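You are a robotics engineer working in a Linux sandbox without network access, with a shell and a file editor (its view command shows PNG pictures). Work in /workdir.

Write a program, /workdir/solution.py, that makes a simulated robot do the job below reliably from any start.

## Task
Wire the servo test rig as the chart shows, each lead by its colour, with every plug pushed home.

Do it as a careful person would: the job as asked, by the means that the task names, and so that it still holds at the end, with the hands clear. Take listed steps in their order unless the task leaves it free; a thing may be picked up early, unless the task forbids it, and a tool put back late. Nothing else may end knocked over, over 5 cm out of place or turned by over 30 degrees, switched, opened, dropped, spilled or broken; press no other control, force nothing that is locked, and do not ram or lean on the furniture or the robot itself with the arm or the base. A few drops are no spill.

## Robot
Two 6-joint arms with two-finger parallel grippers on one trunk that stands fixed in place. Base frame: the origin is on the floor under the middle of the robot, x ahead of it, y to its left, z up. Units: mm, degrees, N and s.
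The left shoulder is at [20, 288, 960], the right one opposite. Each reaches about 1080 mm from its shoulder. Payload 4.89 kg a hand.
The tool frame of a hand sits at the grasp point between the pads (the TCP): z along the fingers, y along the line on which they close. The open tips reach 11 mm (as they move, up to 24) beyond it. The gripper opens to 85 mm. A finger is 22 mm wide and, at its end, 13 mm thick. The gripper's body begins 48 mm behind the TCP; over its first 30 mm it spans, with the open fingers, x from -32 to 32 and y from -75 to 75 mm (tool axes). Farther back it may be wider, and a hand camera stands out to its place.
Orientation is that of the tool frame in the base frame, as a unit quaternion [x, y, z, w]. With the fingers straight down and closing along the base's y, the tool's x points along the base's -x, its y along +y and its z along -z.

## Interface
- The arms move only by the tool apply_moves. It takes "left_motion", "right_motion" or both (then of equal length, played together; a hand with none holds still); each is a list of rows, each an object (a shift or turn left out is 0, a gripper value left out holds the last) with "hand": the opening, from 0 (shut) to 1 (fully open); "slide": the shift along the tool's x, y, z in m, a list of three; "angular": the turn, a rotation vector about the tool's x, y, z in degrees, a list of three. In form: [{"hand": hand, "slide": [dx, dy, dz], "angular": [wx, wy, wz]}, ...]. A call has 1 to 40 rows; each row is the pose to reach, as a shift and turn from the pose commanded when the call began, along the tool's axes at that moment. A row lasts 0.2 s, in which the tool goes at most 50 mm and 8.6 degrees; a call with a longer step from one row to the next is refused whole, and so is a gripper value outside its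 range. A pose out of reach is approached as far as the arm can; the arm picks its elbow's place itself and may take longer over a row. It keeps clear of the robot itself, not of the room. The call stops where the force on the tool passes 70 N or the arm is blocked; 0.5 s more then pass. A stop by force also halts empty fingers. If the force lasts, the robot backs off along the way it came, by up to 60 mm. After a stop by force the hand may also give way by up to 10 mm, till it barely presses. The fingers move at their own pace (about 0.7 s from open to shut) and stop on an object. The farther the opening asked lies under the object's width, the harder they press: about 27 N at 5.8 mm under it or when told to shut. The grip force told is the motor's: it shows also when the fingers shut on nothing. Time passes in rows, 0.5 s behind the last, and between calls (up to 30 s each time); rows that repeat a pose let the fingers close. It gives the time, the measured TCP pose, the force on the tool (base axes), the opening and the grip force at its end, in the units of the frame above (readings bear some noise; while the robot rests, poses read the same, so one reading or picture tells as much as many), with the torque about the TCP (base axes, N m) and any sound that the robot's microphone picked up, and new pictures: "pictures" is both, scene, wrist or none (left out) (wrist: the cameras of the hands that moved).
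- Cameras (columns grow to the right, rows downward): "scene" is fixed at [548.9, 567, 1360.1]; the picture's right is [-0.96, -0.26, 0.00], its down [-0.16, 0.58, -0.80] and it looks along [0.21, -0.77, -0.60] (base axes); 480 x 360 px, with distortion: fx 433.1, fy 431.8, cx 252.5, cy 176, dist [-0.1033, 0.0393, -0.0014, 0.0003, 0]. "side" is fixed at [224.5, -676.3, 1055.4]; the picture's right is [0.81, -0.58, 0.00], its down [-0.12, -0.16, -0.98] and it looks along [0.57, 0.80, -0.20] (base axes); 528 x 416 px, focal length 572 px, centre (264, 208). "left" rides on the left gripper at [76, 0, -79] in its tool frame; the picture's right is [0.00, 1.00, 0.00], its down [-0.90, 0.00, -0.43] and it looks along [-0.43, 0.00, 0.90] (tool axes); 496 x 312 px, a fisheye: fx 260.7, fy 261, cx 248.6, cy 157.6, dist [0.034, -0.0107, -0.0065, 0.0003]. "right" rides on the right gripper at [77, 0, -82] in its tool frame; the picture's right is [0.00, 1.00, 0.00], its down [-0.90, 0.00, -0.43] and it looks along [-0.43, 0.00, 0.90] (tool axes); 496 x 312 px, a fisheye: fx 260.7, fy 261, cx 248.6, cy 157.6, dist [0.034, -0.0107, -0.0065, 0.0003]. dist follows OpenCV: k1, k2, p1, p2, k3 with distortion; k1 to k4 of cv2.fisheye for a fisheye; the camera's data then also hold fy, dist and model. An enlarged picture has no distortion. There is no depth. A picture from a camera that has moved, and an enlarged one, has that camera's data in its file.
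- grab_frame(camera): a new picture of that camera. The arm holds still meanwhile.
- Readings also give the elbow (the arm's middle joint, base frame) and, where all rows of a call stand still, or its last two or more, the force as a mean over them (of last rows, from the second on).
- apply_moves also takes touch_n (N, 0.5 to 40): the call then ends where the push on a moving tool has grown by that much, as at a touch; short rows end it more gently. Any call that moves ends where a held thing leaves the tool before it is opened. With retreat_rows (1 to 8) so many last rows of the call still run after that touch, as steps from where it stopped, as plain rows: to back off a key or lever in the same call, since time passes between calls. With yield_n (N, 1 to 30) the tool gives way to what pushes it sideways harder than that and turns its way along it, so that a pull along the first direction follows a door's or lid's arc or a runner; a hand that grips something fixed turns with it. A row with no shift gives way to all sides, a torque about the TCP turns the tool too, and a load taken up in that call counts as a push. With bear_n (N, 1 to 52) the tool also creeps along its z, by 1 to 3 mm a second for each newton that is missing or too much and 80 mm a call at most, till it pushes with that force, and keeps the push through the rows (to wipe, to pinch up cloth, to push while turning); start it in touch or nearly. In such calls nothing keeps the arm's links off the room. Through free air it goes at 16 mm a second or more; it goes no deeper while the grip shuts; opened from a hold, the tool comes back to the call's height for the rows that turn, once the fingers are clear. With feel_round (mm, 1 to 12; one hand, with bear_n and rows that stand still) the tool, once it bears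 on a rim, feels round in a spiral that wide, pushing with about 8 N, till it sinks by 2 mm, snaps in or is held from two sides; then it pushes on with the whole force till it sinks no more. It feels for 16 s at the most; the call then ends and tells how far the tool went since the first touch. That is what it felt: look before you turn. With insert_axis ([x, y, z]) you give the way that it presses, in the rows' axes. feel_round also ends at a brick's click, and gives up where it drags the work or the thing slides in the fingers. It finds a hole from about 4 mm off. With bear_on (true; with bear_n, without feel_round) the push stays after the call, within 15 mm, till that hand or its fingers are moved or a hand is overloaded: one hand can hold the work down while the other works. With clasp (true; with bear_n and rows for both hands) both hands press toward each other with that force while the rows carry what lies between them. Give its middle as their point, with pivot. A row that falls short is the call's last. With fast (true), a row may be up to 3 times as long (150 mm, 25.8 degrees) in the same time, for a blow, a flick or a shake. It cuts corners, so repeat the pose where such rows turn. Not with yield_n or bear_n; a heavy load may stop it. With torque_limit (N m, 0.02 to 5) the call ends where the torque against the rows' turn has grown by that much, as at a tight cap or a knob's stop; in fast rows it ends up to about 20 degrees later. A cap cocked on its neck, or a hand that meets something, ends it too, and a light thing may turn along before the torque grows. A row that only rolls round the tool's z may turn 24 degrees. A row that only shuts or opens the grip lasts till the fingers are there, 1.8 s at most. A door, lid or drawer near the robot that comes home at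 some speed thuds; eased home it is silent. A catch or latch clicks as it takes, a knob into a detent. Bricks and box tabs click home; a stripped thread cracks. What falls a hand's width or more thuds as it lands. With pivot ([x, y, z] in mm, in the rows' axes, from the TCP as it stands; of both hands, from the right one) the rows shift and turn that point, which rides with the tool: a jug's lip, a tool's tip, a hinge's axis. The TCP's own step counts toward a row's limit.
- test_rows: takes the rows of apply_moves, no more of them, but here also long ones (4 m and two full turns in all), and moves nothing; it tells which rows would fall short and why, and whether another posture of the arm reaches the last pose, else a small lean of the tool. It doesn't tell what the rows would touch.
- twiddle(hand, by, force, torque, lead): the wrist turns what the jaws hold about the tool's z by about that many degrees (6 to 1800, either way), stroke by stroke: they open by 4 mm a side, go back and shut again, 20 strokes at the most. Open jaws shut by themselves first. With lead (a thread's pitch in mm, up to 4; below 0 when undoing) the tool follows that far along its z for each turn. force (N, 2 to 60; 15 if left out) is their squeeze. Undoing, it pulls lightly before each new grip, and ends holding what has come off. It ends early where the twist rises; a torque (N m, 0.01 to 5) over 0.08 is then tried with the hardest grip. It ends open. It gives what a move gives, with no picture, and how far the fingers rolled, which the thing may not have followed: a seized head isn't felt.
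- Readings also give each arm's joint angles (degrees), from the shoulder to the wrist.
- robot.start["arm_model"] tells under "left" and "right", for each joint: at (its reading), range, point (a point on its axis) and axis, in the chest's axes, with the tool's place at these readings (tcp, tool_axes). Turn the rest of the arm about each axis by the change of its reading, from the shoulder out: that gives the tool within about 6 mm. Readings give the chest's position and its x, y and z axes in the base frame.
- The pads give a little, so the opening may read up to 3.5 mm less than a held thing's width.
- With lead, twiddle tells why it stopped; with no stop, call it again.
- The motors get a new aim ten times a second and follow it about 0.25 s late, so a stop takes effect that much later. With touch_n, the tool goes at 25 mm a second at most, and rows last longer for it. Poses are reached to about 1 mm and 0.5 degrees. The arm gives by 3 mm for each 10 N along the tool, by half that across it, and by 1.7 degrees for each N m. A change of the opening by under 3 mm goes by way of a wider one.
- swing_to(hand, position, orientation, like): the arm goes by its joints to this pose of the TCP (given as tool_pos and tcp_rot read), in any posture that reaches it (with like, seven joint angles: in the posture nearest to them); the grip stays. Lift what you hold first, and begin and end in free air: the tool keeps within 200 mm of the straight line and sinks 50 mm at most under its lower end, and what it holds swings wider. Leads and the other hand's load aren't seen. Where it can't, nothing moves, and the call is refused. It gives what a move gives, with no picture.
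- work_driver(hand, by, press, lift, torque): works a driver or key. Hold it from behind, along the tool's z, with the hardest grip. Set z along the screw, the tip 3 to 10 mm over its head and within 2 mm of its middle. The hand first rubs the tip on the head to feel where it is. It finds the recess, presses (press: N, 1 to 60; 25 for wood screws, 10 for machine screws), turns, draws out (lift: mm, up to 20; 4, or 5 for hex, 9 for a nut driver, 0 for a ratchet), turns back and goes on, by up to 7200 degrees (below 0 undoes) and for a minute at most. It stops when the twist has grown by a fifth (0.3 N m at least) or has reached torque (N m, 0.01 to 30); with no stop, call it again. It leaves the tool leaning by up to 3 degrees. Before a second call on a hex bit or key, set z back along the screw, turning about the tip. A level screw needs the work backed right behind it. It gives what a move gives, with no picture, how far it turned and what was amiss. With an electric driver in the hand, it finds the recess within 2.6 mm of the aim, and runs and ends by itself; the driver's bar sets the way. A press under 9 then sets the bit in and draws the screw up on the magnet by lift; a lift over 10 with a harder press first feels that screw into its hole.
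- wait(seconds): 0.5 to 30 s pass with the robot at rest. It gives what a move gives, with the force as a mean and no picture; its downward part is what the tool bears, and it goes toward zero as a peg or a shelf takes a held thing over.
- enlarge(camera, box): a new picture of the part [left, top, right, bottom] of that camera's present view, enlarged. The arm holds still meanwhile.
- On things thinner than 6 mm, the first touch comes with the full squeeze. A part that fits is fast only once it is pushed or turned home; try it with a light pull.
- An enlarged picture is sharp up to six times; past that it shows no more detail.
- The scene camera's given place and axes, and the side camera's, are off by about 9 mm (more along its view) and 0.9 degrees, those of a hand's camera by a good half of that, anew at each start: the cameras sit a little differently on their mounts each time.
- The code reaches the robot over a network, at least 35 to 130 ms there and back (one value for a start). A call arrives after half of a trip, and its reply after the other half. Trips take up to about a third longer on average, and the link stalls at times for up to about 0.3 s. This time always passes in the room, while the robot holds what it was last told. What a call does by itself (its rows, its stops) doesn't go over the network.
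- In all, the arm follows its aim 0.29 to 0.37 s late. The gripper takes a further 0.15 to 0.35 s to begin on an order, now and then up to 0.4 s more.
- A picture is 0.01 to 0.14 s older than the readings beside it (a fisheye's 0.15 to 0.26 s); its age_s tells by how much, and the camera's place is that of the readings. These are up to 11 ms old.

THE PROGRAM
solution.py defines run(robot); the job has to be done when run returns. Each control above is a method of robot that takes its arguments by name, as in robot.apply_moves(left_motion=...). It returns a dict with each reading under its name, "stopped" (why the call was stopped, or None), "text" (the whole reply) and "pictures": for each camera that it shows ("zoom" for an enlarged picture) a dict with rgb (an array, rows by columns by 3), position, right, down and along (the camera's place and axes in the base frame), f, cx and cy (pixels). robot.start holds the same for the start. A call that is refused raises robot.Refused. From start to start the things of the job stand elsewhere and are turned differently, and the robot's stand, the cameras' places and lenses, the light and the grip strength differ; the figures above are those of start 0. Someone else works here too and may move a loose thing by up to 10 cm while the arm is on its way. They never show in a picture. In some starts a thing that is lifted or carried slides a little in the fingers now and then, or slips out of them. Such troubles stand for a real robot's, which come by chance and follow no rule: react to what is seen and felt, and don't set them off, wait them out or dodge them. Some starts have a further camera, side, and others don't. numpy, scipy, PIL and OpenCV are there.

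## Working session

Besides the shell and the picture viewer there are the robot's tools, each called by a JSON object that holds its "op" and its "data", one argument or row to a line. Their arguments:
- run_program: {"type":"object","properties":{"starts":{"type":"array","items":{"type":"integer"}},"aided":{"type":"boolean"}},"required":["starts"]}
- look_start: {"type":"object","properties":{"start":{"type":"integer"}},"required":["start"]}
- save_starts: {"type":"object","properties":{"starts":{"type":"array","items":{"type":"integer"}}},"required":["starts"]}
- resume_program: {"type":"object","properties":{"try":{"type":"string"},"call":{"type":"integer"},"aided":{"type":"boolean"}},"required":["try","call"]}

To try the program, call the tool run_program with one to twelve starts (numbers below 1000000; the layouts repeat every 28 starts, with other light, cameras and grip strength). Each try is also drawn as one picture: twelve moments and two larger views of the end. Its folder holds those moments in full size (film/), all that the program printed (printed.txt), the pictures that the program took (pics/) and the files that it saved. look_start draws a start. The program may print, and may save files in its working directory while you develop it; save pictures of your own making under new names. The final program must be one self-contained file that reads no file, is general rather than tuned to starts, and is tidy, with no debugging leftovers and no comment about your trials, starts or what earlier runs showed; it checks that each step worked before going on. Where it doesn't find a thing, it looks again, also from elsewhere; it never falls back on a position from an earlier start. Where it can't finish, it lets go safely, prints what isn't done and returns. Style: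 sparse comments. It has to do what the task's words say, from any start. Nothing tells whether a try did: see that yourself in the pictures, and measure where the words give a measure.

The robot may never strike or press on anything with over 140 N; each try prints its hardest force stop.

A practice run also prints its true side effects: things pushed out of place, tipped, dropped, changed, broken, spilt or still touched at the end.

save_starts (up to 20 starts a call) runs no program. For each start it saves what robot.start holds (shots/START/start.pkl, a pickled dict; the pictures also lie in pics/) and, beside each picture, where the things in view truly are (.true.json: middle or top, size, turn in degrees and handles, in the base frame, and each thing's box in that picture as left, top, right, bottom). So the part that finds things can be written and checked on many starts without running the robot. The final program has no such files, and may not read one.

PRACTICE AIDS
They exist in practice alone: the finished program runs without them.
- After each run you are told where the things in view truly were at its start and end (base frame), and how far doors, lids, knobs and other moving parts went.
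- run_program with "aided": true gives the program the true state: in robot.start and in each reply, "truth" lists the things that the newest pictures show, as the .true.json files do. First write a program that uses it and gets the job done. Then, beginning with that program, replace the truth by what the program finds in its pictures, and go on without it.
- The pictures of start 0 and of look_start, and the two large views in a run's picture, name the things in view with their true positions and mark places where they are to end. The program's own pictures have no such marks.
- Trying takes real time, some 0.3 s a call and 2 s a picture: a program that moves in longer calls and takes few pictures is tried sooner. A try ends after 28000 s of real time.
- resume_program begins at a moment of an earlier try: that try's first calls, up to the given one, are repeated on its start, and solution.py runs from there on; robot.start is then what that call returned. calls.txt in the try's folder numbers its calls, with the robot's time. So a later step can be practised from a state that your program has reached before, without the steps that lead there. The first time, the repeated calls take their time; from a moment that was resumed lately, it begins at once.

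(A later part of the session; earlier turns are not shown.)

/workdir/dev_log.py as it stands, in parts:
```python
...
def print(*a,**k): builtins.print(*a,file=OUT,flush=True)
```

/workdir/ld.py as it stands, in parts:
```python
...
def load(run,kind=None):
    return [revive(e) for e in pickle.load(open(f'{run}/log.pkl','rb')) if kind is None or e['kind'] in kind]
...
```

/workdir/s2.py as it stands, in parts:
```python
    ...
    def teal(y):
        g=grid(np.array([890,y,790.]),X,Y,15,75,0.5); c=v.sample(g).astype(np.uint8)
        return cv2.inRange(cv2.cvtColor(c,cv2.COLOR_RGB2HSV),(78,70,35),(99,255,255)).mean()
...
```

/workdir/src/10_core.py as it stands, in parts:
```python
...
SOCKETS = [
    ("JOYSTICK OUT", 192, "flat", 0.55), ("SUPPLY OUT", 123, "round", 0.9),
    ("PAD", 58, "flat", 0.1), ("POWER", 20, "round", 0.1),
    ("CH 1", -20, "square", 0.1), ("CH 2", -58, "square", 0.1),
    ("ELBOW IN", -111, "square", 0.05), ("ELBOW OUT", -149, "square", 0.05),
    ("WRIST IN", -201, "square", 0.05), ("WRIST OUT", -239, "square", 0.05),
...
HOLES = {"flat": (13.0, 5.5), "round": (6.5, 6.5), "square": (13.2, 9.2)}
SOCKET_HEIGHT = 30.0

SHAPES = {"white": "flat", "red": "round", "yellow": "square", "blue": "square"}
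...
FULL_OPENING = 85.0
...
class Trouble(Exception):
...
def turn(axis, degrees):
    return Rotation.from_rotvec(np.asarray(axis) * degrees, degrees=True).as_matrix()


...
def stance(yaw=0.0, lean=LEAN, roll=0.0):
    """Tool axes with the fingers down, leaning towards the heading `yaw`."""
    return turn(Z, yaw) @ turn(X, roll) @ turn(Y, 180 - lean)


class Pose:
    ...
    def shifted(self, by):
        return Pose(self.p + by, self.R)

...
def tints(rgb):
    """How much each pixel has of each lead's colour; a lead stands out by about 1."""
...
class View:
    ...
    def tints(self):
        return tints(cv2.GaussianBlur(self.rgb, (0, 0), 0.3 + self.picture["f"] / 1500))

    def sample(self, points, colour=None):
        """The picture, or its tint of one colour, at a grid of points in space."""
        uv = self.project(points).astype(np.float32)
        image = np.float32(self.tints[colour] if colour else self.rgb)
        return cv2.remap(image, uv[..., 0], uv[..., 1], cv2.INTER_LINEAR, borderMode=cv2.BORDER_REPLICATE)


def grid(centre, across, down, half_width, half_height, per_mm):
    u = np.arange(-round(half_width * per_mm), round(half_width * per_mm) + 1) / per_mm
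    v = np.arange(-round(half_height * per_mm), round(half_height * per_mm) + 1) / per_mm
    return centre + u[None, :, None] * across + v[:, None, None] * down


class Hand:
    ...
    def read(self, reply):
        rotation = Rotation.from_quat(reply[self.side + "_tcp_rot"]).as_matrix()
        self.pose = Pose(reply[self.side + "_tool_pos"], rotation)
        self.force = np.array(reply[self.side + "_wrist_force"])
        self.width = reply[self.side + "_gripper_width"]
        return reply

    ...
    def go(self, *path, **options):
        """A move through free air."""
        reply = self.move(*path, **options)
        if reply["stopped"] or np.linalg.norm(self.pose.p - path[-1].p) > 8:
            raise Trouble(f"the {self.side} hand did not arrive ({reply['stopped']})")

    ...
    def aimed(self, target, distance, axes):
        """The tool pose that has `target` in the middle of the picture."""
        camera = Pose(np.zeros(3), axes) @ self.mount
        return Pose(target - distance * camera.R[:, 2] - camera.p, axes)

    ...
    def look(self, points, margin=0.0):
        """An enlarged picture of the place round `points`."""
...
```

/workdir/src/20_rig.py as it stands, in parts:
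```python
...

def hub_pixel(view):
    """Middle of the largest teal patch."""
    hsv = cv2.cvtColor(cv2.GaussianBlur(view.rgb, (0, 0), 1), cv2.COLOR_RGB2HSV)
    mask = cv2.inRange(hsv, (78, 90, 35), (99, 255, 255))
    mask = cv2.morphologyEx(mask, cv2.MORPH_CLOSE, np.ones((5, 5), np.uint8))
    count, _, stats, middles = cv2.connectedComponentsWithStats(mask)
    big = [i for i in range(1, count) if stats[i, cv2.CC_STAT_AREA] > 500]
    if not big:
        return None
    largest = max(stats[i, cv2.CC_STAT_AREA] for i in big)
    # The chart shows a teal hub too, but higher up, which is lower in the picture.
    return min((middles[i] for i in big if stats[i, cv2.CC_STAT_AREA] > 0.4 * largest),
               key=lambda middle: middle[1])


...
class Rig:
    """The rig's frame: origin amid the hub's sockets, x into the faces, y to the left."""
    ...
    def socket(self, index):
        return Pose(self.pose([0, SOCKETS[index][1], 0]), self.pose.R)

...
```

View /workdir/v/a.png

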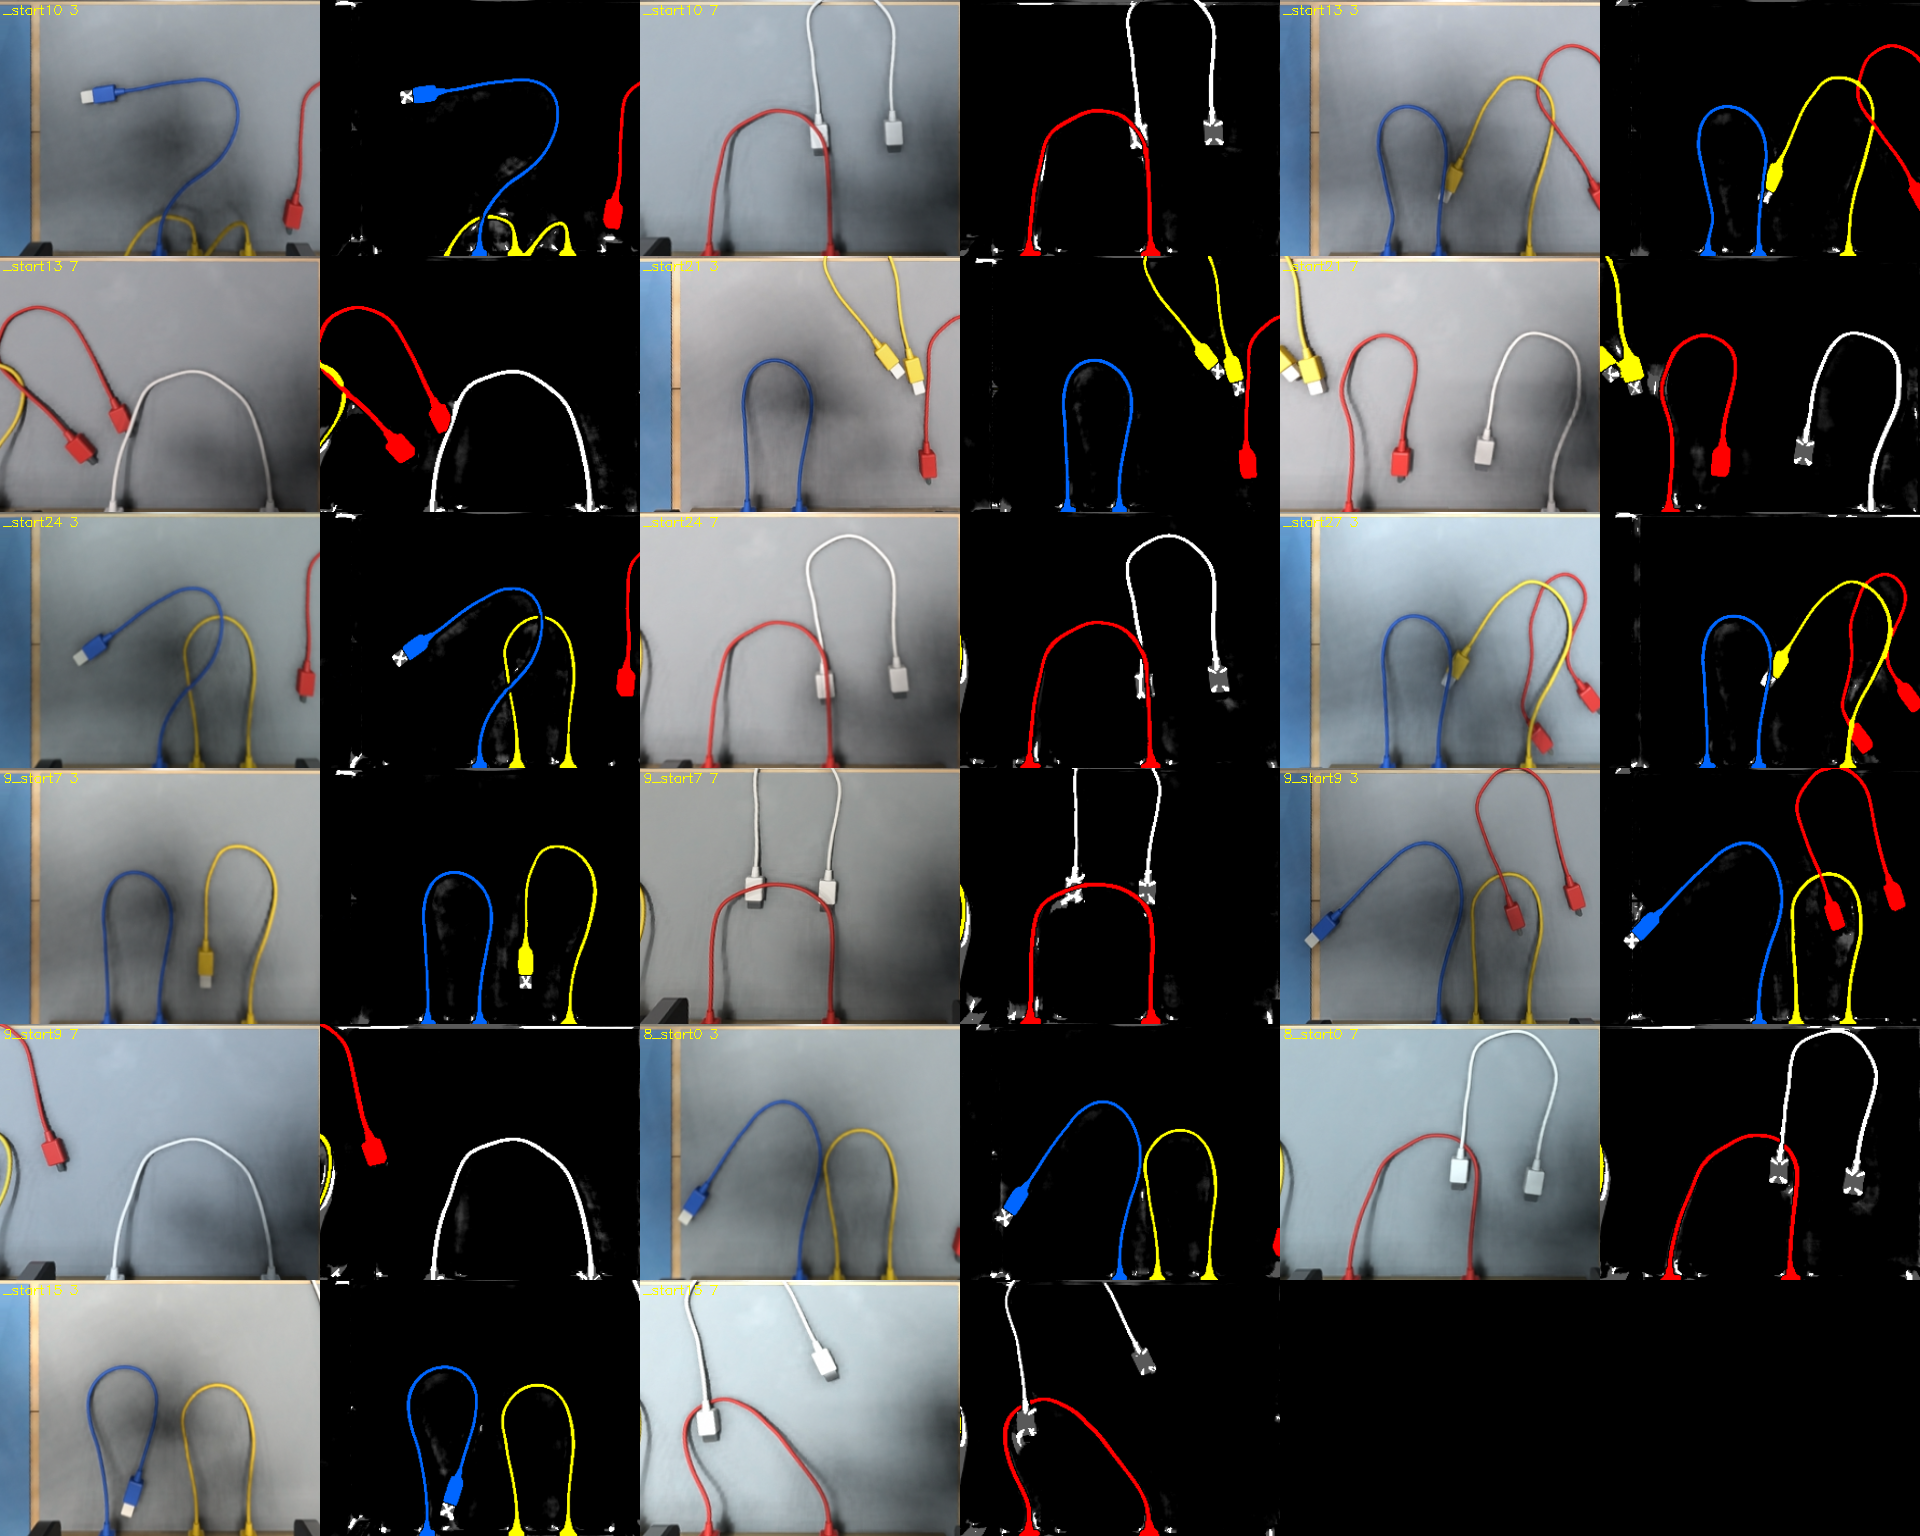

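```bash
cd /workdir && cat > src/30_chart.py <<'E'


# ---------------------------------------------------------------- the chart

def chart_wiring(view, rig):
    """The sockets that the chart's line of each colour joins; None if the picture is unclear."""
    left, down = rig.pose.R[:, 1], rig.pose.R @ turn(Y, -60) @ -X
    points = grid(rig.pose([185, -15, 103]), -left, down, 260, 110, 2)
    sheet = view.sample(points)
    count, labels, stats, _ = cv2.connectedComponentsWithStats(teal(np.uint8(sheet)))
    if count < 2:
        return None
    hub = np.argwhere(labels == 1 + np.argmax(stats[1:, cv2.CC_STAT_AREA]))[:, ::-1]
    corners = cv2.boxPoints(cv2.minAreaRect(np.float32(hub)))
    start, end = sorted(sorted(corners, key=lambda corner: corner[1])[:2], key=lambda corner: corner[0])
    across = (end - start) / HUB_WIDTH
    below = np.array([-across[1], across[0]])
    wiring, colours = {}, tints(sheet)
    for index, (_, offset, _, _) in enumerate(SOCKETS):
        # The drawing is to scale: look at the paper just below each socket.
        x, y = np.meshgrid(np.arange(-12, 12, 0.5) - offset, np.arange(5, 16, 0.5))
        uv = np.float32((start + end) / 2 + x[..., None] * across + y[..., None] * below)
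        strips = {colour: np.median(cv2.remap(np.float32(tint), uv, None, cv2.INTER_LINEAR), axis=0)
                  for colour, tint in colours.items()}
        dark = np.ptp(strips.pop("white")) > 0.35
        colour = max(strips, key=lambda name: strips[name].max())
        if strips[colour].max() > 0.45 or dark:
            wiring.setdefault(colour if strips[colour].max() > 0.45 else "white", []).append(index)
    fitting = all([SOCKETS[i][2] for i in wiring.get(colour, [])] == [shape] * 2 for colour, shape in SHAPES.items())
    return wiring if fitting else None


def read_chart(rig, hand):
    for distance, yaw, lean in ((430, 0, 42), (470, 0, 35), (400, -8, 48), (500, 8, 45)):
        pose = hand.aimed(rig.pose([185, -15, 125]), distance, stance(rig.pose.yaw + yaw, lean))
        hand.go(hand.pose.shifted(Z * 40 - X * 40), pose, opening=FULL_OPENING, rest=2)
        wiring = chart_wiring(hand.look(rig.pose(grid(np.array([185, -15, 103]), Y, Z, 220, 80, 0.05)).reshape(-1, 3)), rig)
        if wiring:
            return wiring
    raise Trouble("the chart could not be read")
E
python3 - <<'E'
s=open('/workdir/src/20_rig.py').read()
s=s.replace('''def hub_pixel(view):
    """Middle of the largest teal patch."""
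    hsv = cv2.cvtColor(cv2.GaussianBlur(view.rgb, (0, 0), 1), cv2.COLOR_RGB2HSV)
    mask = cv2.inRange(hsv, (78, 90, 35), (99, 255, 255))
    mask = cv2.morphologyEx(mask, cv2.MORPH_CLOSE, np.ones((5, 5), np.uint8))
    count, _, stats, middles = cv2.connectedComponentsWithStats(mask)
''','''def teal(rgb):
    hsv = cv2.cvtColor(cv2.GaussianBlur(rgb, (0, 0), 1), cv2.COLOR_RGB2HSV)
    mask = cv2.inRange(hsv, (78, 90, 35), (99, 255, 255))
    return cv2.morphologyEx(mask, cv2.MORPH_CLOSE, np.ones((5, 5), np.uint8))


def hub_pixel(view):
    count, _, stats, middles = cv2.connectedComponentsWithStats(teal(view.rgb))
''')
open('/workdir/src/20_rig.py','w').write(s)
s=open('/workdir/src/10_core.py').read()
s=s.replace("SOCKET_HEIGHT = 30.0","SOCKET_HEIGHT = 30.0\nHUB_WIDTH = 157.0")
open('/workdir/src/10_core.py','w').write(s)
E
cat > e5.py <<'E'
from ld import *
import ld,sys
ims=[]
src=open('src/30_chart.py').read().replace("        if strips[colour].max() > 0.45 or dark:","        DBG.append((round(float(strips[colour].max()),2),round(float(PT),2),int(np.argmax(strips[colour]))-24))\n        if strips[colour].max() > 0.45 or dark:").replace('dark = np.ptp','PT=np.ptp(strips["white"]);dark = np.ptp').replace("    count, labels","    ims.append(sheet)\n    count, labels")
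mont=sheet
exec(src)
for r in sorted(glob.glob(sys.argv[1])):
    for e in load(r,['chart']):
        DBG=[];print(r[-7:],chart_wiring(e['view'],Rig(e['rig'])),DBG)
mont(ims[:12],3,size=(620,262))
E
python3 e5.py 'runs/009_*'
```

```text
start10 None [(0.13, 2.96, 19), (0.1, 0.06, 2), (0.17, 0.08, -15), (0.18, 0.09, -1), (0.18, 0.06, -4), (0.18, 0.06, -2), (0.13, 0.04, 20), (0.13, 0.07, -22), (0.12, 0.47, -24), (0.1, 0.24, 16)]
start12 None [(0.17, 2.92, 6), (0.1, 0.06, 23), (0.18, 0.08, -22), (0.18, 0.12, 6), (0.19, 0.09, -18), (0.19, 0.09, 14), (0.14, 0.06, 17), (0.13, 0.09, 16), (0.1, 2.27, 13), (0.22, 3.3, 2)]
start13 None [(0.14, 2.76, 6), (0.09, 0.06, -12), (0.18, 0.06, -3), (0.17, 0.1, -13), (0.17, 0.06, 20), (0.18, 0.06, 18), (0.12, 0.08, 16), (0.12, 0.07, 8), (0.1, 1.91, -14), (0.11, 2.24, -21)]
start21 None [(0.05, 2.24, 23), (0.05, 0.04, 17), (0.11, 0.09, -24), (0.11, 0.07, 11), (0.11, 0.06, 0), (0.12, 0.08, 10), (0.07, 0.05, 2), (0.07, 0.07, 23), (0.07, 1.9, -24), (0.07, 2.43, -22)]
start24 None [(0.13, 2.86, 17), (0.09, 0.07, -22), (0.16, 0.08, -9), (0.16, 0.07, -22), (0.16, 0.06, 16), (0.16, 0.1, 23), (0.13, 0.06, 12), (0.13, 0.08, 23), (0.07, 1.76, 22), (0.12, 0.88, 4)]
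start27 None [(0.14, 0.07, 5), (0.09, 0.06, 22), (0.18, 0.06, -4), (0.18, 0.05, -4), (0.19, 0.08, -21), (0.18, 0.09, -5), (0.13, 0.08, 18), (0.15, 0.08, -24), (0.14, 1.82, -24), (0.14, 0.4, 20)]
_start7 None [(0.1, 0.57, -21), (0.1, 0.05, 12), (0.18, 0.09, 5), (0.17, 0.09, -9), (0.17, 0.09, -3), (0.17, 0.09, -18), (0.13, 0.09, -23), (0.15, 0.06, 12), (0.09, 0.33, 18), (0.14, 2.62, 23)]
_start9 None [(0.11, 0.39, -19), (0.09, 0.06, 8), (0.17, 0.07, -4), (0.17, 0.07, -2), (0.17, 0.08, -19), (0.17, 0.06, -20), (0.14, 0.11, -10), (0.13, 1.45, 7), (0.09, 2.34, -23), (0.18, 3.53, 13)]
```

View /workdir/v/a.png

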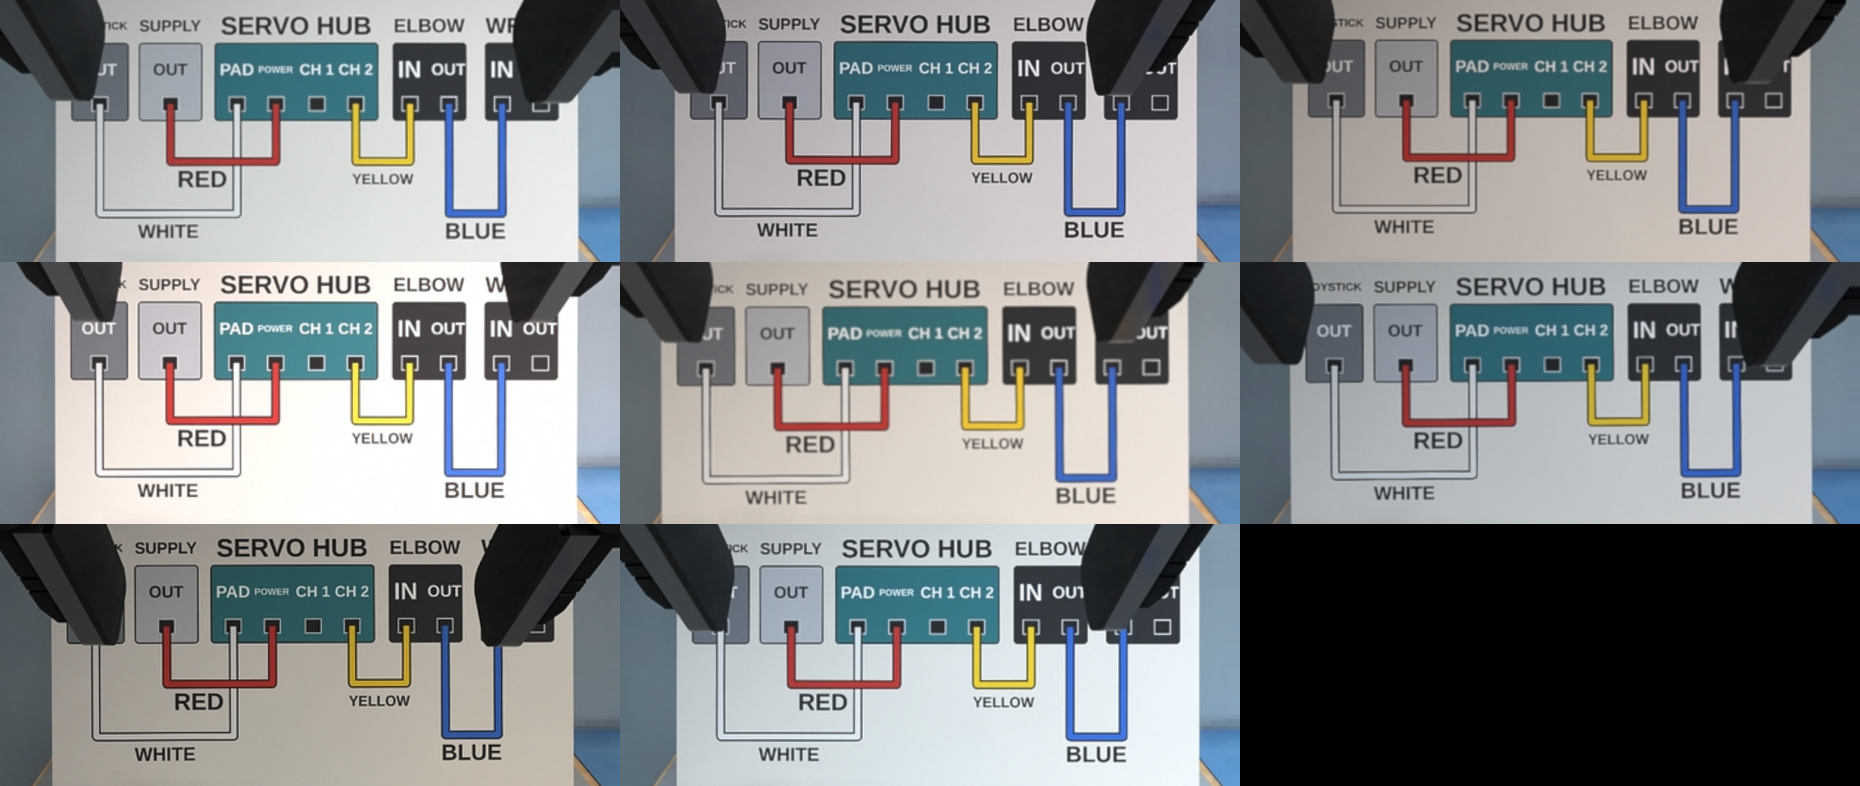

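```bash
cd /workdir && sed -i 's/key=lambda corner: corner\[1\])\[:2\]/key=lambda corner: corner[1])[2:]/' src/30_chart.py && python3 e5.py 'runs/009_*'; grep -rn "heard" runs/009_start13/out.txt | head -3; ls runs/009_start13; sed -n 1,12p runs/009_start13/calls.txt | cut -c1-200
```

```text
start10 {'white': [0, 2], 'red': [1, 3], 'yellow': [5, 6], 'blue': [7, 8]} [(0.04, 1.9, 3), (0.9, 3.83, 0), (0.04, 1.82, -5), (0.89, 3.68, 0), (0.01, 0.03, -22), (0.89, 3.64, -1), (0.88, 4.34, -1), (1.06, 3.9, -1), (1.05, 3.65, -2), (0.01, 0.02, 15)]
start12 {'white': [0, 2], 'red': [1, 3], 'yellow': [5, 6], 'blue': [7, 8]} [(0.08, 2.88, -6), (0.91, 4.56, 0), (0.07, 2.78, -7), (0.91, 4.3, 0), (0.01, 0.04, 7), (0.9, 5.7, -1), (0.92, 5.19, -2), (1.08, 4.68, -1), (1.07, 4.58, -3), (0.01, 0.02, -3)]
start13 {'white': [0, 2], 'red': [1, 3], 'yellow': [5, 6], 'blue': [7, 8]} [(0.05, 2.0, -6), (0.91, 3.77, -2), (0.04, 2.01, 2), (0.9, 3.7, 0), (0.01, 0.03, -5), (0.9, 4.24, 0), (0.9, 4.04, 0), (1.06, 3.58, 1), (1.05, 3.67, 1), (0.01, 0.03, -24)]
start21 {'white': [0, 2], 'red': [1, 3], 'yellow': [5, 6], 'blue': [7, 8]} [(0.08, 2.74, -9), (0.93, 3.72, -1), (0.05, 2.05, -8), (0.92, 4.01, 0), (0.04, 0.04, -24), (1.02, 4.38, 0), (1.06, 3.65, 1), (0.94, 3.23, 1), (0.91, 3.67, 1), (0.0, 0.01, -3)]
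start24 {'white': [0, 2], 'red': [1, 3], 'yellow': [5, 6], 'blue': [7, 8]} [(0.04, 1.42, -5), (0.89, 3.54, -2), (0.04, 1.44, 1), (0.89, 3.51, 0), (0.01, 0.05, 9), (0.89, 3.6, 1), (0.88, 3.51, 1), (1.04, 3.25, 1), (1.03, 3.34, 1), (0.01, 0.03, 15)]
start27 {'white': [0, 2], 'red': [1, 3], 'yellow': [5, 6], 'blue': [7, 8]} [(0.06, 1.85, -6), (0.9, 3.65, 1), (0.05, 1.73, -5), (0.89, 3.57, 1), (0.01, 0.03, 1), (0.89, 3.53, 0), (0.89, 4.03, -1), (1.06, 3.94, -1), (1.06, 3.94, -3), (0.01, 0.02, 16)]
_start7 {'white': [0, 2], 'red': [1, 3], 'yellow': [5, 6], 'blue': [7, 8]} [(0.05, 4.61, 9), (0.94, 7.63, 7), (0.06, 3.35, -3), (0.93, 5.82, 0), (0.01, 0.02, -10), (0.94, 8.99, -1), (0.95, 6.27, -2), (1.07, 5.2, -3), (1.1, 4.77, -4), (0.01, 0.04, -6)]
_start9 {'white': [0, 2], 'red': [1, 3], 'yellow': [5, 6], 'blue': [7, 8]} [(0.07, 2.86, -5), (0.91, 3.5, 1), (0.06, 2.32, 7), (0.9, 4.28, 0), (0.01, 0.04, -2), (0.91, 4.02, -1), (0.91, 4.17, -2), (1.06, 4.33, -2), (1.05, 4.15, -3), (0.01, 0.03, 2)]
8:   [57] ['heard: snap']
17:   [79] ['heard: snap']
26:   [100] ['heard: snap']
calls.txt
film
film.png
log.pkl
out.txt
pics
printed.txt
solution.py
1 1.8 s apply_moves
2 3.5 s apply_moves
3 3.6 s grab_frame
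4 3.7 s grab_frame
5 3.7 s grab_frame
6 3.8 s grab_frame
7 6.2 s apply_moves
8 8.7 s apply_moves
9 8.8 s enlarge
10 14.1 s apply_moves
11 14.1 s enlarge
12 17.4 s apply_moves
```

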